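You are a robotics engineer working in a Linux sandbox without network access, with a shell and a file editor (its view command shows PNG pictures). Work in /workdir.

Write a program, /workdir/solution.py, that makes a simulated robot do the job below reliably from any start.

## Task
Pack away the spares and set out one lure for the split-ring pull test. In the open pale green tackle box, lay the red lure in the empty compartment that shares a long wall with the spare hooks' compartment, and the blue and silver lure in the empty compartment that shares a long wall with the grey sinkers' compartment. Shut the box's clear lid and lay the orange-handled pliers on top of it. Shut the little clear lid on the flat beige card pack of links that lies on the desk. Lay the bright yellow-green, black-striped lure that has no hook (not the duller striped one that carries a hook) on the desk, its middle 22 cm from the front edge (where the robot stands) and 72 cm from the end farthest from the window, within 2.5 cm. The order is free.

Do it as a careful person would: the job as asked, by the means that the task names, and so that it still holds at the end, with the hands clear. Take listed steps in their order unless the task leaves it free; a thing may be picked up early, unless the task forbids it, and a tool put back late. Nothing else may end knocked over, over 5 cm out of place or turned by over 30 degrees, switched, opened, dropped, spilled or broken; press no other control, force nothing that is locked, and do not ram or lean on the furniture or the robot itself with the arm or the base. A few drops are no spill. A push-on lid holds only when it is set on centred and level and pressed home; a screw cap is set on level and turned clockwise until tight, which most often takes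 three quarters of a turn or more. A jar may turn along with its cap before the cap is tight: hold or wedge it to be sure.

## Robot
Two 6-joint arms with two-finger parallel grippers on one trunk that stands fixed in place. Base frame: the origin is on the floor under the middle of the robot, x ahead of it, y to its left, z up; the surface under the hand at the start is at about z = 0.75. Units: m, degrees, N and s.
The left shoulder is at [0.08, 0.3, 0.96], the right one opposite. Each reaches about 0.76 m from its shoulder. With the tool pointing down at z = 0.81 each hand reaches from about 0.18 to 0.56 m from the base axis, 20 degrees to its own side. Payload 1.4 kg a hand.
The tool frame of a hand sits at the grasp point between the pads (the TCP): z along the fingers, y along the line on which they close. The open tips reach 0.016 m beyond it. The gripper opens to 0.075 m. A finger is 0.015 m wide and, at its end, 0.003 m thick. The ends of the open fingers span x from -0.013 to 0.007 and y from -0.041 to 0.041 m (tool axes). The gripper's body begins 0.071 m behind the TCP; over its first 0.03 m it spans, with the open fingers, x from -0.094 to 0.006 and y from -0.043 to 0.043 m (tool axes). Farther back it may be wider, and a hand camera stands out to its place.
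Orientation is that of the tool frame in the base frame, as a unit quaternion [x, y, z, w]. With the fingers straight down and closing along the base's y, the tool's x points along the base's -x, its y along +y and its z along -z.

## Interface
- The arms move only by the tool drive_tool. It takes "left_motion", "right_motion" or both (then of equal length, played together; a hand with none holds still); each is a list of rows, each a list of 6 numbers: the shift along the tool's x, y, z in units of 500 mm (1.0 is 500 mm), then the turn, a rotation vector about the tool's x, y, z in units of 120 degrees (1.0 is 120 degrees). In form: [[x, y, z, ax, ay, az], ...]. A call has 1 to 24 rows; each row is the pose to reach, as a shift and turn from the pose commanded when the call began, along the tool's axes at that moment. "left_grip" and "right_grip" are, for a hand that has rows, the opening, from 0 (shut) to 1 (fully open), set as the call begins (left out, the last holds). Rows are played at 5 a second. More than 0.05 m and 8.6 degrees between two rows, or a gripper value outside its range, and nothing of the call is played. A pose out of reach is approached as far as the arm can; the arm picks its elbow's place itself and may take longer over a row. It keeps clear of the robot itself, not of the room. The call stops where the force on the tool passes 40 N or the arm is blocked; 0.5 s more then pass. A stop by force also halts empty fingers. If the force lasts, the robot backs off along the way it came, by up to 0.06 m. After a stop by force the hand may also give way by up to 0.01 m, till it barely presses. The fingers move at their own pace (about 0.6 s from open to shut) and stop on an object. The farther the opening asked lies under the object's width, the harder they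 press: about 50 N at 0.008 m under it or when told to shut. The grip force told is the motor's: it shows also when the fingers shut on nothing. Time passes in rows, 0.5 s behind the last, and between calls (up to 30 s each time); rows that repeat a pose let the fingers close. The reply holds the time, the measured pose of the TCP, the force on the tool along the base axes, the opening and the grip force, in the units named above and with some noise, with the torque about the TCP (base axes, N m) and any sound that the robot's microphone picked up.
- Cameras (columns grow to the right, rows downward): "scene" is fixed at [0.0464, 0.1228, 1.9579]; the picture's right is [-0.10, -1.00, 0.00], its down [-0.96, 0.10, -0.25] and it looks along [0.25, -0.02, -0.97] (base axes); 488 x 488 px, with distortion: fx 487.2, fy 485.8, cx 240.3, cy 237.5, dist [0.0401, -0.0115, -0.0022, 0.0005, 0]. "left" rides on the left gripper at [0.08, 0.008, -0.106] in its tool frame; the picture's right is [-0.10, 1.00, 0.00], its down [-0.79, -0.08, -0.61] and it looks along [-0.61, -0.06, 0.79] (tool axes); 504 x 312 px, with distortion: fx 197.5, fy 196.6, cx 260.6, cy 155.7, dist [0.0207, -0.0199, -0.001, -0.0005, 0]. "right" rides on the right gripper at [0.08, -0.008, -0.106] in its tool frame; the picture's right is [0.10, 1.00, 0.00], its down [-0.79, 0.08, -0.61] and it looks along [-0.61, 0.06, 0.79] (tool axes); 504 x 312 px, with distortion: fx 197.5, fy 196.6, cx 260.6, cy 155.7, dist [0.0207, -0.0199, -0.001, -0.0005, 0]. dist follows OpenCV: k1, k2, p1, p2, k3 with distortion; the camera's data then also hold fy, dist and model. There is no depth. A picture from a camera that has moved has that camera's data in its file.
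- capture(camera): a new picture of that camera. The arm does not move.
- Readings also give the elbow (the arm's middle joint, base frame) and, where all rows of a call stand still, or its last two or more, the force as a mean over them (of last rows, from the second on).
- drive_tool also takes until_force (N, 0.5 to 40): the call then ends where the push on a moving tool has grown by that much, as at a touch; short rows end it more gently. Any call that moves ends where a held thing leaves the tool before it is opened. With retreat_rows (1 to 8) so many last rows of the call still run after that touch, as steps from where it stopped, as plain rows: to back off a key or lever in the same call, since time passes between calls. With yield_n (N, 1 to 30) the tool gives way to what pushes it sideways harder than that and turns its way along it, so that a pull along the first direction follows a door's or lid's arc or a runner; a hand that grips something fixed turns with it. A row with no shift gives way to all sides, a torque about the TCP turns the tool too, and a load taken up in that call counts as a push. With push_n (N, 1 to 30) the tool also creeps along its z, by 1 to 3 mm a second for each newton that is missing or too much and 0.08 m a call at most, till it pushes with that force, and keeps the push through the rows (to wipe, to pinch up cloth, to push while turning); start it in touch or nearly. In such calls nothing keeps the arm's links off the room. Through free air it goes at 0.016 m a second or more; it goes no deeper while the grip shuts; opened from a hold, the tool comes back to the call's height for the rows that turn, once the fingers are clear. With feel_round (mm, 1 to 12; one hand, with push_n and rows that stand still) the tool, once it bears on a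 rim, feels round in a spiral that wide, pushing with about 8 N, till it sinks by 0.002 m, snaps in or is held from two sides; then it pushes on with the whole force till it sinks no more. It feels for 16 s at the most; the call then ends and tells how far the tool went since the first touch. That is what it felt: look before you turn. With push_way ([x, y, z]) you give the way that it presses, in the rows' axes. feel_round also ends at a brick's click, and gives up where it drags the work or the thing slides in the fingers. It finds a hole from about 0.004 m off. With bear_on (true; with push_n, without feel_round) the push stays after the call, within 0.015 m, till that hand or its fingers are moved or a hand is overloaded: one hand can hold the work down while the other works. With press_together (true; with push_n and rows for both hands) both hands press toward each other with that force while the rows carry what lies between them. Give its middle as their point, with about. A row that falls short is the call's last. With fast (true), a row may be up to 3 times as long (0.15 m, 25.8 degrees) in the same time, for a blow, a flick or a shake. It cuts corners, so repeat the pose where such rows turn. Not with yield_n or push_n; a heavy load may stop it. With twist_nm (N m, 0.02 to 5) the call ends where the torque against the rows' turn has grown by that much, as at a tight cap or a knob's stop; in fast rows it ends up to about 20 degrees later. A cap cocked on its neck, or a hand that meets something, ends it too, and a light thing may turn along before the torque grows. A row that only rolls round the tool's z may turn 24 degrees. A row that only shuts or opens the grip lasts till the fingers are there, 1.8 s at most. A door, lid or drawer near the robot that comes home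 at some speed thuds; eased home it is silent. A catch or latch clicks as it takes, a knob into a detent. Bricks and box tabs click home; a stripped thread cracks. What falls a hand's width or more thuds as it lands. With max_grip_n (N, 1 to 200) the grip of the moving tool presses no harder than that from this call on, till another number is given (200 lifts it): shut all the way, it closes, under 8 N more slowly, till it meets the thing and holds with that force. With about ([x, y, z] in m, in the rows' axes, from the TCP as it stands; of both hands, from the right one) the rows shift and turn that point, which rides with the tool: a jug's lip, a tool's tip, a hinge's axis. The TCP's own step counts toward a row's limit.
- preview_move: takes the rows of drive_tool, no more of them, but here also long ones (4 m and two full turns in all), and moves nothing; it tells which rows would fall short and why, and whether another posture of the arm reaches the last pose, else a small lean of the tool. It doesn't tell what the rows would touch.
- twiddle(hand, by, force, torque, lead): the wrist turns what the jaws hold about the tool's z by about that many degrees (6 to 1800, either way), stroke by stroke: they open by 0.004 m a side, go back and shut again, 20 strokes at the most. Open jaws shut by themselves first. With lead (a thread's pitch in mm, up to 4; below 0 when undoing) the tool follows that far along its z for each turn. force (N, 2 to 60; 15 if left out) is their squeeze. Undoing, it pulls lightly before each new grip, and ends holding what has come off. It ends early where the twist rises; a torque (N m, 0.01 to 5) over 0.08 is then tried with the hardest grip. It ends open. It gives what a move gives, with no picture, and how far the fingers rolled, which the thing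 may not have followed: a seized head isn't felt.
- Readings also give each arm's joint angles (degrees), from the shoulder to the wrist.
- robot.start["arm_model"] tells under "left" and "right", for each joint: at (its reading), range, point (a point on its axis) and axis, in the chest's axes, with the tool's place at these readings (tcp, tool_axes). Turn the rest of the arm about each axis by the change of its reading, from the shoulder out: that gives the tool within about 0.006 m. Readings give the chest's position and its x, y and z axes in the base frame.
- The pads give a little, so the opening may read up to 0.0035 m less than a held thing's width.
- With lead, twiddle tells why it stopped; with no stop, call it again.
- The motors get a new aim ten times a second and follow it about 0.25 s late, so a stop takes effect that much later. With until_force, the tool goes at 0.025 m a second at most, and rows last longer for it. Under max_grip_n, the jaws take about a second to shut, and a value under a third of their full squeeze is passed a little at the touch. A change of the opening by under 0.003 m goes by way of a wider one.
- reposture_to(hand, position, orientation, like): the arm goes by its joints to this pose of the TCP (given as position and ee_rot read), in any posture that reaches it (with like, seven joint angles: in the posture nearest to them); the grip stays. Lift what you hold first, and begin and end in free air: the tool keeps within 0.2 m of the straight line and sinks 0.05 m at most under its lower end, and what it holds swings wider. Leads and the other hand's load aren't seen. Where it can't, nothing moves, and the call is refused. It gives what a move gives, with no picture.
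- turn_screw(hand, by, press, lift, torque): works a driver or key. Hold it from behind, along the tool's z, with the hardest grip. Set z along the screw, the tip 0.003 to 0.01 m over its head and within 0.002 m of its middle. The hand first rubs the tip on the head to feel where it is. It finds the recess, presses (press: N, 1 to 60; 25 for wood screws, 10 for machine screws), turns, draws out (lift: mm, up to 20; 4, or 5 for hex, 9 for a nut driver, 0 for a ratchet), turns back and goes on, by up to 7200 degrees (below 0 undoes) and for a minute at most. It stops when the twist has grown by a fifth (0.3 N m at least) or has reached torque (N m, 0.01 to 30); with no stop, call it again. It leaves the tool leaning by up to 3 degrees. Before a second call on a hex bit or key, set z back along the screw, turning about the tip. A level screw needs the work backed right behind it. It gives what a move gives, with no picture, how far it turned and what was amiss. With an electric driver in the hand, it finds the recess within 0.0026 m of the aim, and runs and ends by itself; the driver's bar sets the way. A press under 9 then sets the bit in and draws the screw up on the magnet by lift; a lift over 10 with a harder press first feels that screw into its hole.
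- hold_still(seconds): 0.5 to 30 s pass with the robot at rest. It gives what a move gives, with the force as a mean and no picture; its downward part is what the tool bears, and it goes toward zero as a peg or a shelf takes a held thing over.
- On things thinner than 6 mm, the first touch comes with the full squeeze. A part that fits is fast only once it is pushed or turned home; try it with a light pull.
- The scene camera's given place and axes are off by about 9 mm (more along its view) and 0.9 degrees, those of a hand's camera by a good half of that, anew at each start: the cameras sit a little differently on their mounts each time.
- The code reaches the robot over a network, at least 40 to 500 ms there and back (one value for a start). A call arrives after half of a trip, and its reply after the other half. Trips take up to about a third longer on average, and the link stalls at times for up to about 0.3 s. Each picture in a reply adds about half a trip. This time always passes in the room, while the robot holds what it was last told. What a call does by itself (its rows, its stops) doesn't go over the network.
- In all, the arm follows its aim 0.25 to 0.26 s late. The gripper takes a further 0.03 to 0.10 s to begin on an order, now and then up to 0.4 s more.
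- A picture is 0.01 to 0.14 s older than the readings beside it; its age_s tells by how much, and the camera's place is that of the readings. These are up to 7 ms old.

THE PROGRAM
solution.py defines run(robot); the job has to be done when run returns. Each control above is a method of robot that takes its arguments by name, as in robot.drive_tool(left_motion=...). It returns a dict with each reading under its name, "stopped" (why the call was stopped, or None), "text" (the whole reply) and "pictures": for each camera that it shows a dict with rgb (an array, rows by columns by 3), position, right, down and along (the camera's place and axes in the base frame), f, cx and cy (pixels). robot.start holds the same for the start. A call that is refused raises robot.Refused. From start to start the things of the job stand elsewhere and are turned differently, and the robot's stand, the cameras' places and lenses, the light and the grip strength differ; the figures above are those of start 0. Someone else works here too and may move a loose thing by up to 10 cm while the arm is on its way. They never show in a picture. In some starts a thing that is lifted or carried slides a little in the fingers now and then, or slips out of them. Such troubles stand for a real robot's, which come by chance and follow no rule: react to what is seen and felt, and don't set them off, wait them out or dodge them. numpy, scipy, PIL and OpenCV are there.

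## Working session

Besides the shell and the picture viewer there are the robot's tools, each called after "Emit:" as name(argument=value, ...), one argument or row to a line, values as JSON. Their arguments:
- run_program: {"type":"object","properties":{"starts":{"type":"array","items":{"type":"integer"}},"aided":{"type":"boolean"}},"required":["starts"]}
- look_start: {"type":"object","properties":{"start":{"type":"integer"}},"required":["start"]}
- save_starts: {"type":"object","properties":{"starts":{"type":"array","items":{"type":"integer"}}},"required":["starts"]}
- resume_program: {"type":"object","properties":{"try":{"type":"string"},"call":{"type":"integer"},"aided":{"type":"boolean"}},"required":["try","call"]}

Start 0 reads:
time: 0.0
left_position: [0.4, 0.3003, 0.8854]
left_ee_rot: [0.003, 1.0, 0.004, 0.006]
left_force: [-0.1, -0.9, -0.2]
left_torque: [0.04, 0.0, -0.01]
left_opening: 0.075
left_grip_force: 0.1
left_joint angles: [0.1, 26.7, 0.0, 93.1, 59.5, 90.4, -0.2]
left_elbow: [0.2007, 0.3012, 1.1968]
right_position: [0.3982, -0.3008, 0.8842]
right_ee_rot: [-0.003, 1.0, -0.003, 0.002]
right_force: [0.2, -0.1, -0.2]
right_torque: [0.0, -0.03, 0.01]
right_opening: 0.0754
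right_grip_force: 0.0
right_joint angles: [0.1, 26.8, 0.0, 93.3, 59.7, 90.4, -0.3]
right_elbow: [0.2029, -0.3002, 1.1949]
chest position: [0.0001, 0.0001, 0.9601]
chest axes: [[1.0, 0.0, 0.0], [0.0, 1.0, 0.0], [0.0, 0.0, 1.0]]
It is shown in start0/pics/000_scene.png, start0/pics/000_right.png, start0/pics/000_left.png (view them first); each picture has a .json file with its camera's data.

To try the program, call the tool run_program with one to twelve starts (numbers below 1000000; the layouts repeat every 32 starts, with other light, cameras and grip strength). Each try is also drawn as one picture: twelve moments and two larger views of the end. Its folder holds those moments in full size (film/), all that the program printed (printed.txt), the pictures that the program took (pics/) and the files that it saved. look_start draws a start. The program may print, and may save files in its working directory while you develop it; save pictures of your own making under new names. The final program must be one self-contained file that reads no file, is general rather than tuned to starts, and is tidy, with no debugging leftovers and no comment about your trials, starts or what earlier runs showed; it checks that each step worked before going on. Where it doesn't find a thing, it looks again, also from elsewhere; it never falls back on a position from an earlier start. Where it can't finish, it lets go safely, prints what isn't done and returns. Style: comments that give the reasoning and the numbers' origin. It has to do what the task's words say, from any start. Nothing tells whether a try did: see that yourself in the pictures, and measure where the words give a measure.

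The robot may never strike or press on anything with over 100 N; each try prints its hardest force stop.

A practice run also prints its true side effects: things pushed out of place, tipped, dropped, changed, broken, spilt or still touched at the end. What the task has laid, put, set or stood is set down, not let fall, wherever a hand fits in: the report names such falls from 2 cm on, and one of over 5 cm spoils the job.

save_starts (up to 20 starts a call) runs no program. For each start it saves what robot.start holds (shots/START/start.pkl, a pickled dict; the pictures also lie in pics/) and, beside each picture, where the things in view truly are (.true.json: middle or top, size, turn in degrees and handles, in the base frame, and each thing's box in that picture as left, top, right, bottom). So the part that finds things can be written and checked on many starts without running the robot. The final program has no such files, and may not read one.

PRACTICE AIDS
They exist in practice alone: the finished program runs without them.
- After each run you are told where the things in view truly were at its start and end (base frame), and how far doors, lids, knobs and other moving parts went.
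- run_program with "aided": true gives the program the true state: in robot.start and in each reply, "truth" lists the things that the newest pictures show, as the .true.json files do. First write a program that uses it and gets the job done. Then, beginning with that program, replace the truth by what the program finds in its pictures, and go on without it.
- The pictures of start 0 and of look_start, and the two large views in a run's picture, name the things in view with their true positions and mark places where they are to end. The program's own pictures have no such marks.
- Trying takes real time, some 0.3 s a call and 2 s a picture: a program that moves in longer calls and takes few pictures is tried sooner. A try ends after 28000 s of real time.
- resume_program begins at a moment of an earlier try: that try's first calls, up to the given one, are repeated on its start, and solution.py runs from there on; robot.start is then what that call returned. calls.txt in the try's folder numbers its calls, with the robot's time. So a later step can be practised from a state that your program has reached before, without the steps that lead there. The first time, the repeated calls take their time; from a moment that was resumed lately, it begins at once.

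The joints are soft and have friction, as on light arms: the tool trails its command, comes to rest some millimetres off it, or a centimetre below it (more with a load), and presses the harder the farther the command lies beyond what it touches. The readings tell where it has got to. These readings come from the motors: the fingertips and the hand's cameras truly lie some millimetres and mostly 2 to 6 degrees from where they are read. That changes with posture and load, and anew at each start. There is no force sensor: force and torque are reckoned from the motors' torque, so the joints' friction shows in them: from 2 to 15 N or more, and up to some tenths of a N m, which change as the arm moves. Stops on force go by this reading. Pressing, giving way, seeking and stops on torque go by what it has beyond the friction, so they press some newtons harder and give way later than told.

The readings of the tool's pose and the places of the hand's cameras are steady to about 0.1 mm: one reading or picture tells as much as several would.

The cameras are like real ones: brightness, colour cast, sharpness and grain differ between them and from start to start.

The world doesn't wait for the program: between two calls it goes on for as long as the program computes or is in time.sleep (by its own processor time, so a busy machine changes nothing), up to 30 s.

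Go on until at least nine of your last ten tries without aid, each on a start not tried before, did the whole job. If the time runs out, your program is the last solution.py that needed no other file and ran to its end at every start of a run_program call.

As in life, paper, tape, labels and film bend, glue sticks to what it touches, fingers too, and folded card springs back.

```bash
cd /workdir; ls -laR . | head -50; cat start0/pics/*.json; nproc; free -g; python3 -V; python3 -c "import cv2, scipy, numpy; print(cv2.__version__, scipy.__version__, numpy.__version__)"; pip list 2>/dev/null
```

```text
.:
total 16
drwxr-xr-x  4 agent agent 4096 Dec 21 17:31 .
drwxr-xr-x 22 root  root  4096 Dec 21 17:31 ..
drwxr-xr-x  2 agent agent 4096 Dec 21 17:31 pics
drwxr-xr-x  3 agent agent 4096 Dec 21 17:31 start0

./pics:
total 8
drwxr-xr-x 2 agent agent 4096 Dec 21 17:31 .
drwxr-xr-x 4 agent agent 4096 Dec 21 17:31 ..

./start0:
total 12
drwxr-xr-x 3 agent agent 4096 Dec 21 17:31 .
drwxr-xr-x 4 agent agent 4096 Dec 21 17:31 ..
drwxr-xr-x 2 agent agent 4096 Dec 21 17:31 pics

./start0/pics:
total 784
drwxr-xr-x 2 agent agent   4096 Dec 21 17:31 .
drwxr-xr-x 3 agent agent   4096 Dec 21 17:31 ..
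-rw-r--r-- 1 agent agent    278 Jan  1  1970 000_left.json
-rw-r--r-- 1 agent agent 229726 Jan  1  1970 000_left.png
-rw-r--r-- 1 agent agent    276 Jan  1  1970 000_right.json
-rw-r--r-- 1 agent agent 211228 Jan  1  1970 000_right.png
-rw-r--r-- 1 agent agent    278 Jan  1  1970 000_scene.json
-rw-r--r-- 1 agent agent 335418 Jan  1  1970 000_scene.png
{"position": [0.3191, 0.3068, 0.9916], "right": [0.1021, 0.9947, 0.0071], "down": [0.7794, -0.0844, 0.6208], "along": [0.6181, -0.0579, -0.7839], "f": 197.5, "cx": 260.6, "cy": 155.7, "fy": 196.6, "dist": [0.0207, -0.0199, -0.001, -0.0005, 0], "model": "radial", "age_s": 0.026}{"position": [0.3179, -0.3081, 0.99], "right": [-0.1049, 0.9944, -0.0068], "down": [0.7846, 0.087, 0.6139], "along": [0.6112, 0.0591, -0.7893], "f": 197.5, "cx": 260.6, "cy": 155.7, "fy": 196.6, "dist": [0.0207, -0.0199, -0.001, -0.0005, 0], "model": "radial", "age_s": 0.028}{"position": [0.0464, 0.1228, 1.9579], "right": [-0.0985, -0.9951, 0.0], "down": [-0.9636, 0.0954, -0.2497], "along": [0.2485, -0.0246, -0.9683], "f": 487.2, "cx": 240.3, "cy": 237.5, "fy": 485.8, "dist": [0.0401, -0.0115, -0.0022, 0.0005, 0], "model": "radial", "age_s": 0.123}2
               total        used        free      shared  buff/cache   available
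Mem:               3           0           3           0           0           3
Swap:              0           0           0
Python 3.13.15
4.12.0 1.16.1 2.3.5
```

View /workdir/start0/pics/000_scene.png

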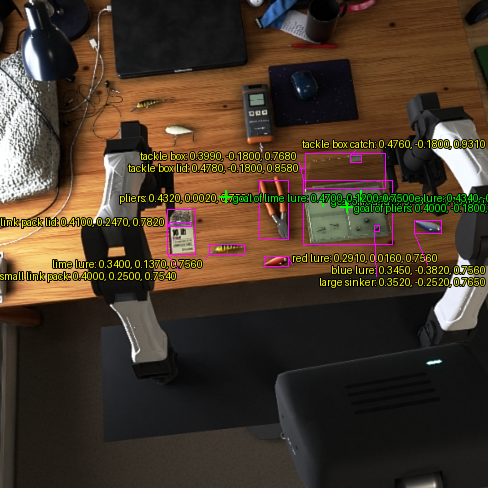

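View /workdir/start0/pics/000_right.png

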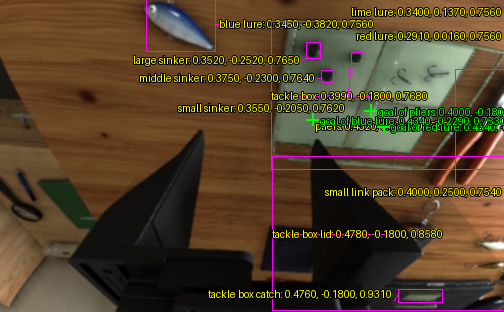

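View /workdir/start0/pics/000_left.png

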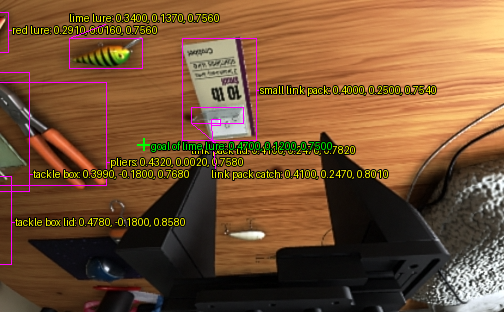

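Emit:
save_starts(
  starts=[0,1,2,3,4,5,6,7,8,9,10,11,12,13,14,15,16,17,18,19],
)

```text
shots/0: start.pkl, pics/000_scene.true.json, pics/000_right.true.json, pics/000_left.true.json
shots/1: start.pkl, pics/000_scene.true.json, pics/000_right.true.json, pics/000_left.true.json
shots/2: start.pkl, pics/000_scene.true.json, pics/000_right.true.json, pics/000_left.true.json
shots/3: start.pkl, pics/000_scene.true.json, pics/000_right.true.json, pics/000_left.true.json
shots/4: start.pkl, pics/000_scene.true.json, pics/000_right.true.json, pics/000_left.true.json
shots/5: start.pkl, pics/000_scene.true.json, pics/000_right.true.json, pics/000_left.true.json
shots/6: start.pkl, pics/000_scene.true.json, pics/000_right.true.json, pics/000_left.true.json
shots/7: start.pkl, pics/000_scene.true.json, pics/000_right.true.json, pics/000_left.true.json
shots/8: start.pkl, pics/000_scene.true.json, pics/000_right.true.json, pics/000_left.true.json
shots/9: start.pkl, pics/000_scene.true.json, pics/000_right.true.json, pics/000_left.true.json
shots/10: start.pkl, pics/000_scene.true.json, pics/000_right.true.json, pics/000_left.true.json
shots/11: start.pkl, pics/000_scene.true.json, pics/000_right.true.json, pics/000_left.true.json
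shots/12: start.pkl, pics/000_scene.true.json, pics/000_right.true.json, pics/000_left.true.json
shots/13: start.pkl, pics/000_scene.true.json, pics/000_right.true.json, pics/000_left.true.json
shots/14: start.pkl, pics/000_scene.true.json, pics/000_right.true.json, pics/000_left.true.json
shots/15: start.pkl, pics/000_scene.true.json, pics/000_right.true.json, pics/000_left.true.json
shots/16: start.pkl, pics/000_scene.true.json, pics/000_right.true.json, pics/000_left.true.json
shots/17: start.pkl, pics/000_scene.true.json, pics/000_right.true.json, pics/000_left.true.json
shots/18: start.pkl, pics/000_scene.true.json, pics/000_right.true.json, pics/000_left.true.json
shots/19: start.pkl, pics/000_scene.true.json, pics/000_right.true.json, pics/000_left.true.json
```

```bash
cd /workdir; ls -R shots/0; cat shots/0/pics/000_scene.true.json; echo; python3 -c "
import pickle
d=pickle.load(open('shots/0/start.pkl','rb'))
for k,v in d.items():
    if k=='pictures':
        for c,p in v.items(): print(c,{a:(b if a!='rgb' else b.shape) for a,b in p.items()})
    else: print(k,v)
"
```

```text
shots/0:
pics
start.pkl

shots/0/pics:
000_left.json
000_left.png
000_left.true.json
000_right.json
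000_right.png
000_right.true.json
000_scene.json
000_scene.png
000_scene.true.json
{"time_s": 0.0, "things": [{"name": "red lure", "centre": [0.291, 0.016, 0.756], "size": [0.065, 0.031, 0.011], "yaw": 101.0, "tilt": 0, "foot_top_z": [0.75, 0.761], "box": [264, 256, 288, 266]}, {"name": "back left tackle box compartment", "top": [0.434, -0.131, 0.753], "size": [0.094, 0.064], "yaw": -90.0}, {"name": "blue lure", "centre": [0.345, -0.382, 0.756], "size": [0.07, 0.032, 0.011], "yaw": 65.0, "tilt": 0, "foot_top_z": [0.75, 0.761], "box": [414, 220, 441, 233]}, {"name": "back right tackle box compartment", "top": [0.434, -0.229, 0.753], "size": [0.094, 0.064], "yaw": -90.0}, {"name": "tackle box lid", "centre": [0.478, -0.18, 0.858], "handles": [[0.485, -0.18, 0.933]], "moves": "turns", "axis": [0.0, 1.0, 0.0], "pivot": [0.471, -0.18, 0.787], "now": 95.0, "shut_open": [0.0, 115.0], "box": [305, 153, 385, 188]}, {"name": "link pack lid", "centre": [0.41, 0.247, 0.782], "handles": [[0.406, 0.247, 0.803]], "moves": "turns", "axis": [0.0, -1.0, 0.0], "pivot": [0.414, 0.247, 0.76], "now": 100.0, "shut_open": [0.0, 170.0], "box": [169, 222, 191, 226]}, {"name": "pliers", "centre": [0.432, 0.002, 0.758], "size": [0.173, 0.04, 0.016], "yaw": -172.0, "tilt": 1, "foot_top_z": [0.748, 0.767], "handles": [[0.473, 0.0, 0.757]], "box": [259, 180, 288, 239]}, {"name": "tackle box", "centre": [0.399, -0.18, 0.768], "size": [0.2, 0.142, 0.036], "yaw": -90.0, "tilt": 0, "foot_top_z": [0.75, 0.786], "box": [303, 180, 392, 244]}, {"name": "lime lure", "centre": [0.34, 0.137, 0.756], "size": [0.09, 0.024, 0.013], "yaw": -90.0, "tilt": 1, "foot_top_z": [0.749, 0.763], "box": [209, 244, 244, 254]}, {"name": "desk front", "top": [0.385, 0.02, 0.75], "size": [1.14, 0.25], "yaw": -90.0}, {"name": "link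 pack catch", "centre": [0.41, 0.247, 0.801], "moves": "turns", "axis": [0.0, -1.0, 0.0], "pivot": [0.407, 0.247, 0.801], "now": -0.0, "shut_open": [0.0, 30.0]}, {"name": "large sinker", "centre": [0.352, -0.252, 0.765], "size": [0.014, 0.014, 0.024], "yaw": -90.0, "tilt": 0, "foot_top_z": [0.753, 0.777], "box": [374, 225, 379, 231]}, {"name": "small link pack", "centre": [0.4, 0.25, 0.754], "size": [0.064, 0.118, 0.009], "yaw": -90.0, "tilt": 0, "foot_top_z": [0.75, 0.759], "box": [167, 209, 195, 254]}, {"name": "middle sinker", "centre": [0.375, -0.23, 0.764], "size": [0.012, 0.012, 0.021], "yaw": -90.0, "tilt": 0, "foot_top_z": [0.753, 0.774]}, {"name": "tackle box catch", "centre": [0.476, -0.18, 0.931], "moves": "turns", "axis": [0.0, 1.0, 0.0], "pivot": [0.484, -0.18, 0.93], "now": -0.0, "shut_open": [0.0, 30.0], "box": [350, 155, 361, 162]}, {"name": "small sinker", "centre": [0.355, -0.205, 0.762], "size": [0.01, 0.01, 0.018], "yaw": -90.0, "tilt": 0, "foot_top_z": [0.753, 0.771]}]}
stopped None
text time: 0.0
left_position: [0.4, 0.3003, 0.8854]
left_ee_rot: [0.003, 1.0, 0.004, 0.006]
left_force: [-0.1, -0.9, -0.2]
left_torque: [0.04, 0.0, -0.01]
left_opening: 0.075
left_grip_force: 0.1
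left_joint angles: [0.1, 26.7, 0.0, 93.1, 59.5, 90.4, -0.2]
left_elbow: [0.2007, 0.3012, 1.1968]
right_position: [0.3982, -0.3008, 0.8842]
right_ee_rot: [-0.003, 1.0, -0.003, 0.002]
right_force: [0.2, -0.1, -0.2]
right_torque: [0.0, -0.03, 0.01]
right_opening: 0.0754
right_grip_force: 0.0
right_joint angles: [0.1, 26.8, 0.0, 93.3, 59.7, 90.4, -0.3]
right_elbow: [0.2029, -0.3002, 1.1949]
chest position: [0.0001, 0.0001, 0.9601]
chest axes: [[1.0, 0.0, 0.0], [0.0, 1.0, 0.0], [0.0, 0.0, 1.0]]
time 0.0
left_position [0.4, 0.3003, 0.8854]
left_ee_rot [0.003, 1.0, 0.004, 0.006]
left_force [-0.1, -0.9, -0.2]
left_torque [0.04, 0.0, -0.01]
left_opening 0.075
left_grip_force 0.1
left_joint angles [0.1, 26.7, 0.0, 93.1, 59.5, 90.4, -0.2]
left_elbow [0.2007, 0.3012, 1.1968]
right_position [0.3982, -0.3008, 0.8842]
right_ee_rot [-0.003, 1.0, -0.003, 0.002]
right_force [0.2, -0.1, -0.2]
right_torque [0.0, -0.03, 0.01]
right_opening 0.0754
right_grip_force 0.0
right_joint angles [0.1, 26.8, 0.0, 93.3, 59.7, 90.4, -0.3]
right_elbow [0.2029, -0.3002, 1.1949]
chest position [0.0001, 0.0001, 0.9601]
chest axes [[1.0, 0.0, 0.0], [0.0, 1.0, 0.0], [0.0, 0.0, 1.0]]
scene {'position': array([0.0464, 0.1228, 1.9579]), 'right': array([-0.0985, -0.9951,  0.    ]), 'down': array([-0.9636,  0.0954, -0.2497]), 'along': array([ 0.2485, -0.0246, -0.9683]), 'f': 487.2, 'cx': 240.3, 'cy': 237.5, 'fy': 485.8, 'dist': array([ 0.0401, -0.0115, -0.0022,  0.0005,  0.    ]), 'model': 'radial', 'age_s': 0.123, 'rgb': (488, 488, 3)}
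right {'position': array([ 0.3179, -0.3081,  0.99  ]), 'right': array([-0.1049,  0.9944, -0.0068]), 'down': array([0.7846, 0.087 , 0.6139]), 'along': array([ 0.6112,  0.0591, -0.7893]), 'f': 197.5, 'cx': 260.6, 'cy': 155.7, 'fy': 196.6, 'dist': array([ 0.0207, -0.0199, -0.001 , -0.0005,  0.    ]), 'model': 'radial', 'age_s': 0.028, 'rgb': (312, 504, 3)}
left {'position': array([0.3191, 0.3068, 0.9916]), 'right': array([0.1021, 0.9947, 0.0071]), 'down': array([ 0.7794, -0.0844,  0.6208]), 'along': array([ 0.6181, -0.0579, -0.7839]), 'f': 197.5, 'cx': 260.6, 'cy': 155.7, 'fy': 196.6, 'dist': array([ 0.0207, -0.0199, -0.001 , -0.0005,  0.    ]), 'model': 'radial', 'age_s': 0.026, 'rgb': (312, 504, 3)}
arm_model {'left': {'at': [0.14, 26.69, 0.0, 93.09, 59.5, 90.35, -0.18], 'range': [[-148.0, 173.0], [-88.0, 118.0], [0.0, 0.0], [2.0, 175.0], [-88.0, 88.0], [2.0, 178.0], [-118.0, 118.0]], 'point': [[0.06, 0.3, -0.0409], [0.08, 0.2999, 0.0], [0.08, 0.2999, 0.0], [0.1986, 0.2996, 0.2359], [0.441, 0.299, 0.1662], [0.4814, 0.299, 0.0927], [0.4424, 0.2993, 0.057]], 'axis': [[0.0, 0.0, -1.0], [0.0025, 1.0, 0.0], [0.0, 0.0, 0.0], [0.0025, 1.0, 0.0], [0.0025, 1.0, 0.0], [0.9999, -0.0025, 0.0125], [-0.0125, -0.0061, 0.9999]], 'slides': [False, False, False, False, False, False, False], 'tcp': [0.4, 0.3003, -0.0746], 'tool_axes': [[-0.9999, 0.0057, -0.0125], [0.0056, 1.0, 0.0062], [0.0125, 0.0061, -0.9999]]}, 'right': {'at': [0.06, 26.8, 0.0, 93.26, 59.71, 90.37, -0.33], 'range': [[-148.0, 173.0], [-88.0, 118.0], [0.0, 0.0], [2.0, 175.0], [-88.0, 88.0], [2.0, 178.0], [-118.0, 118.0]], 'point': [[0.06, -0.3, -0.0409], [0.08, -0.3, 0.0], [0.08, -0.3, 0.0], [0.199, -0.2998, 0.2356], [0.4411, -0.2996, 0.1648], [0.4809, -0.2996, 0.091], [0.4416, -0.2998, 0.0555]], 'axis': [[0.0, 0.0, 1.0],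 [-0.0011, 1.0, 0.0], [0.0, 0.0, 0.0], [-0.0011, 1.0, 0.0], [-0.0011, 1.0, 0.0], [-1.0, -0.0011, -0.0039], [0.0039, -0.0064, -1.0]], 'slides': [False, False, False, False, False, False, False], 'tcp': [0.3981, -0.301, -0.0756], 'tool_axes': [[-1.0, -0.0067, -0.0039], [-0.0067, 1.0, -0.0065], [0.0039, -0.0064, -1.0]]}}
```

Emit:
save_starts(
  starts=[20,21,22,23,24,25,26,27,28,29,30,31],
)

```text
shots/20: start.pkl, pics/000_scene.true.json, pics/000_right.true.json, pics/000_left.true.json
shots/21: start.pkl, pics/000_scene.true.json, pics/000_right.true.json, pics/000_left.true.json
shots/22: start.pkl, pics/000_scene.true.json, pics/000_right.true.json, pics/000_left.true.json
shots/23: start.pkl, pics/000_scene.true.json, pics/000_right.true.json, pics/000_left.true.json
shots/24: start.pkl, pics/000_scene.true.json, pics/000_right.true.json, pics/000_left.true.json
shots/25: start.pkl, pics/000_scene.true.json, pics/000_right.true.json, pics/000_left.true.json
shots/26: start.pkl, pics/000_scene.true.json, pics/000_right.true.json, pics/000_left.true.json
shots/27: start.pkl, pics/000_scene.true.json, pics/000_right.true.json, pics/000_left.true.json
shots/28: start.pkl, pics/000_scene.true.json, pics/000_right.true.json, pics/000_left.true.json
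shots/29: start.pkl, pics/000_scene.true.json, pics/000_right.true.json, pics/000_left.true.json
shots/30: start.pkl, pics/000_scene.true.json, pics/000_right.true.json, pics/000_left.true.json
shots/31: start.pkl, pics/000_scene.true.json, pics/000_right.true.json, pics/000_left.true.json
```

```bash
cd /workdir; mkdir -p v; cat > mont.py <<'E'
import pickle, numpy as np, cv2, sys
def load(s): return pickle.load(open(f'shots/{s}/start.pkl','rb'))
if __name__=='__main__':
    ims=[load(s)['scene']['rgb'] for s in range(0,20)]
    for k in range(0,20,6):
        g=ims[k:k+6]
        while len(g)<6: g.append(g[0]*0)
        m=np.vstack([np.hstack(g[:3]),np.hstack(g[3:])])
        cv2.imwrite(f'v/m{k}.png',m[...,::-1])
    cv2.imwrite('v/s0.png',cv2.resize(ims[0],None,fx=3,fy=3,interpolation=cv2.INTER_CUBIC)[...,::-1])
E
python3 mont.py
```

```text
Traceback (most recent call last):
  File "/workdir/mont.py", line 4, in <module>
    ims=[load(s)['scene']['rgb'] for s in range(0,20)]
         ~~~~~~~^^^^^^^^^
KeyError: 'scene'
```

```bash
cd /workdir; cat > mont.py <<'E'
import pickle, numpy as np, cv2, sys
def load(s): return pickle.load(open(f'shots/{s}/start.pkl','rb'))
if __name__=='__main__':
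    ims=[load(s)['pictures']['scene']['rgb'] for s in range(0,32)]
    for k in range(0,32,6):
        g=ims[k:k+6]
        while len(g)<6: g.append(g[0]*0)
        m=np.vstack([np.hstack(g[:3]),np.hstack(g[3:])])
        cv2.imwrite(f'v/m{k}.png',m[...,::-1])
    cv2.imwrite('v/s0.png',cv2.resize(ims[0],None,fx=3,fy=3,interpolation=cv2.INTER_CUBIC)[...,::-1])
E
python3 mont.py
python3 - <<'E'
import json
for s in range(32):
    T={}
    for c in ['scene','left','right']:
        for t in json.load(open(f'shots/{s}/pics/000_{c}.true.json'))['things']: T[t['name']]=t
    o=f'{s:2d} '
    for n,sh in [('desk front','desk'),('tackle box','box'),('red lure','red'),('blue lure','blue'),('lime lure','lime'),('pliers','pl'),('small link pack','pack')]:
        t=T.get(n)
        if t is None: o+=f'{sh} ---- | '; continue
        c=t.get('centre',t.get('top'))
        o+=f"{sh} {c[0]:.3f} {c[1]:+.3f} {t['yaw']:+4.0f}"+(f" z{c[2]}" if sh=='desk' else '')+" | "
    o+=f"{T['tackle box lid']['now']} {T.get('link pack lid',{}).get('now')}"
    print(o)
    if s==0: N=set(T)
    elif set(T)-N: print('   new',set(T)-N); N|=set(T)
E
```

```text
 0 desk 0.385 +0.020  -90 z0.75 | box 0.399 -0.180  -90 | red 0.291 +0.016 +101 | blue 0.345 -0.382  +65 | lime 0.340 +0.137  -90 | pl 0.432 +0.002 -172 | pack 0.400 +0.250  -90 | 95.0 100.0
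 1 desk 0.385 +0.120  -90 z0.75 | box 0.432 -0.089  -35 | red 0.332 +0.103  +85 | blue 0.366 -0.297 -148 | lime 0.368 +0.229  -90 | pl 0.506 +0.164 -107 | pack 0.400 +0.350  -90 | 95.0 100.0
   new {'treble hook'}
 2 desk 0.435 +0.020  -90 z0.75 | box 0.440 -0.183 -101 | red 0.354 -0.008   -7 | blue 0.396 -0.447 +150 | lime 0.376 +0.149  -90 | pl 0.523 +0.043  -93 | pack 0.450 +0.250  -90 | 95.0 100.0
 3 desk 0.435 +0.070  -90 z0.75 | box 0.432 -0.135 -111 | red 0.358 +0.080 +128 | blue 0.413 -0.365 -143 | lime 0.399 +0.188  -90 | pl 0.525 +0.095  +64 | pack 0.450 +0.300  -90 | 96.6 100.0
 4 desk 0.435 +0.020  -90 z0.75 | box 0.415 -0.173 -105 | red 0.370 +0.042 +124 | blue 0.415 -0.353   +3 | lime 0.407 +0.148  -90 | pl 0.541 +0.073 -105 | pack 0.450 +0.250  -90 | 95.0 100.0
 5 desk 0.385 +0.070  -90 z0.75 | box 0.399 -0.130  -90 | red 0.331 +0.090 -120 | blue 0.364 -0.293  -98 | lime 0.353 +0.198  -90 | pl 0.432 +0.079  -66 | pack 0.400 +0.300  -90 | 95.0 100.0
 6 desk 0.435 +0.070  -90 z0.75 | box 0.449 -0.130  -90 | red 0.364 +0.038 +122 | blue 0.379 -0.300 -132 | lime 0.394 +0.177  -90 | pl 0.538 +0.084  -18 | pack 0.450 +0.300  -90 | 95.0 100.0
 7 desk 0.485 +0.070  -90 z0.75 | box 0.463 -0.126 -111 | red 0.396 +0.092  +57 | blue 0.453 -0.332   +3 | lime 0.440 +0.187  -90 | pl 0.554 +0.096  +50 | pack 0.500 +0.300  -90 | 95.0 100.0
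 8 desk 0.485 +0.070  -90 z0.75 | box 0.520 -0.176  -80 | red 0.417 +0.066  -93 | blue 0.473 -0.386  -38 | lime 0.440 +0.200  -90 | pl 0.541 +0.106  +60 | pack 0.500 +0.300  -90 | 95.0 100.0
   new {'scale hook'}
 9 desk 0.435 +0.070  -90 z0.75 | box 0.449 -0.130  -90 | red 0.401 +0.074  -44 | blue 0.414 -0.350 +151 | lime 0.392 +0.204  -90 | pl 0.502 +0.157  +91 | pack 0.450 +0.300  -90 | 95.0 100.0
10 desk 0.485 +0.020  -90 z0.75 | box 0.468 -0.223 -130 | red 0.429 -0.021  -92 | blue 0.466 -0.436  -42 | lime 0.455 +0.129  -90 | pl 0.581 +0.087  +61 | pack 0.500 +0.250  -90 | 95.0 100.0
11 desk 0.435 +0.070  -90 z0.75 | box 0.451 -0.144  -41 | red 0.360 +0.068  -64 | blue 0.395 -0.329 -147 | lime 0.397 +0.171  -90 | pl 0.524 +0.095  -33 | pack 0.450 +0.300  -90 | 95.0 100.0
12 desk 0.385 +0.120  -90 z0.75 | box 0.400 -0.057  +15 | red 0.320 +0.111  +17 | blue 0.339 -0.304 -147 | lime 0.357 +0.226  -90 | pl 0.487 +0.177  +97 | pack 0.400 +0.350  -90 | 95.0 100.0
13 desk 0.385 +0.020  -90 z0.75 | box 0.377 -0.183  -82 | red 0.292 +0.021  +51 | blue 0.345 -0.407  +38 | lime 0.336 +0.129  -90 | pl 0.475 +0.110 +165 | pack 0.400 +0.250  -90 | 95.0 100.0
14 desk 0.435 +0.070  -90 z0.75 | box 0.416 -0.136 -118 | red 0.383 +0.070   +0 | blue 0.388 -0.324 -148 | lime 0.380 +0.186  -90 | pl 0.531 +0.109  -87 | pack 0.450 +0.300  -90 | 95.0 100.0
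15 desk 0.485 +0.020  -90 z0.75 | box 0.485 -0.177  -94 | red 0.417 +0.041  +33 | blue 0.426 -0.361 -164 | lime 0.443 +0.153  -90 | pl 0.553 +0.081  -68 | pack 0.500 +0.250  -90 | 95.0 100.0
16 desk 0.435 +0.020  -90 z0.75 | box 0.449 -0.180  -90 | red 0.360 +0.000  -69 | blue 0.402 -0.385  +94 | lime 0.373 +0.150  -90 | pl 0.534 +0.025 -112 | pack 0.450 +0.250  -90 | 95.0 100.0
17 desk 0.385 +0.020  -90 z0.75 | box 0.399 -0.180  -90 | red 0.296 +0.011  +48 | blue 0.341 -0.445  -16 | lime 0.335 +0.153  -90 | pl 0.473 +0.105 -115 | pack 0.400 +0.250  -90 | 95.0 100.0
18 desk 0.485 +0.070  -90 z0.75 | box 0.502 -0.157  -84 | red 0.416 +0.027  -24 | blue 0.469 -0.408   -1 | lime 0.454 +0.179  -90 | pl 0.609 +0.101  +65 | pack 0.500 +0.300  -90 | 95.0 100.0
19 desk 0.485 +0.070  -90 z0.75 | box 0.512 -0.105  -10 | red 0.412 +0.038  -90 | blue 0.462 -0.286 +147 | lime 0.440 +0.187  -90 | pl 0.564 +0.109  -79 | pack 0.500 +0.300  -90 | 95.0 100.0
   new {'shad lure'}
20 desk 0.435 +0.070  -90 z0.75 | box 0.406 -0.155 -110 | red 0.366 +0.052  +93 | blue 0.408 -0.333   +4 | lime 0.413 +0.178  -90 | pl 0.564 +0.147  +44 | pack 0.450 +0.300  -90 | 95.0 100.0
21 desk 0.485 +0.020  -90 z0.75 | box 0.493 -0.142  +10 | red 0.402 +0.033 -173 | blue 0.451 -0.418  +88 | lime 0.438 +0.119  -90 | pl 0.558 +0.093   -7 | pack 0.500 +0.250  -90 | 95.0 100.0
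22 desk 0.385 +0.120  -90 z0.75 | box 0.379 -0.043  -69 | red 0.300 +0.129   +5 | blue 0.346 -0.305 +105 | lime 0.340 +0.228  -90 | pl 0.415 +0.194 -102 | pack 0.400 +0.350  -90 | 95.0 100.0
23 desk 0.485 +0.020  -90 z0.75 | box 0.493 -0.158   -3 | red 0.397 -0.012  +52 | blue 0.431 -0.293 +133 | lime 0.439 +0.151  -90 | pl 0.572 -0.012  +23 | pack 0.500 +0.250  -90 | 95.0 100.0
24 desk 0.385 +0.120  -90 z0.75 | box 0.399 -0.080  -90 | red 0.300 +0.132  +40 | blue 0.337 -0.237 +109 | lime 0.325 +0.235  -90 | pl 0.485 +0.218 +161 | pack 0.400 +0.350  -90 | 95.0 100.0
25 desk 0.435 +0.070  -90 z0.75 | box 0.449 -0.130  -90 | red 0.362 +0.033  +80 | blue 0.399 -0.345  -53 | lime 0.401 +0.183  -90 | pl 0.529 +0.145  +63 | pack 0.450 +0.300  -90 | 95.0 100.0
26 desk 0.435 +0.070  -90 z0.75 | box 0.453 -0.146  -91 | red 0.368 +0.089  -78 | blue 0.397 -0.355 -165 | lime 0.376 +0.190  -90 | pl 0.559 +0.034  -14 | pack 0.450 +0.300  -90 | 95.0 100.0
27 desk 0.435 +0.070  -90 z0.75 | box 0.439 -0.120   +3 | red 0.359 +0.076  +11 | blue 0.401 -0.283  -90 | lime 0.375 +0.187  -90 | pl 0.485 +0.150  +93 | pack 0.450 +0.300  -90 | 95.0 100.0
28 desk 0.485 +0.070  -90 z0.75 | box 0.499 -0.130  -90 | red 0.406 +0.043  -74 | blue 0.435 -0.322 +103 | lime 0.447 +0.205  -90 | pl 0.581 +0.068 +171 | pack 0.500 +0.300  -90 | 95.0 100.0
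29 desk 0.435 +0.070  -90 z0.75 | box 0.453 -0.085  +13 | red 0.378 +0.095   +2 | blue 0.391 -0.347 -165 | lime 0.400 +0.193  -90 | pl 0.488 +0.144  +74 | pack 0.450 +0.300  -90 | 95.0 100.0
30 desk 0.385 +0.070  -90 z0.75 | box 0.399 -0.130  -90 | red 0.292 +0.039 -128 | blue 0.333 -0.290 +159 | lime 0.326 +0.199  -90 | pl 0.476 +0.072  -25 | pack 0.400 +0.300  -90 | 95.0 100.0
31 desk 0.435 +0.070  -90 z0.75 | box 0.475 -0.117   -9 | red 0.360 +0.081 -131 | blue 0.409 -0.330  +72 | lime 0.406 +0.185  -90 | pl 0.572 +0.061  +35 | pack 0.450 +0.300  -90 | 95.0 100.0
```

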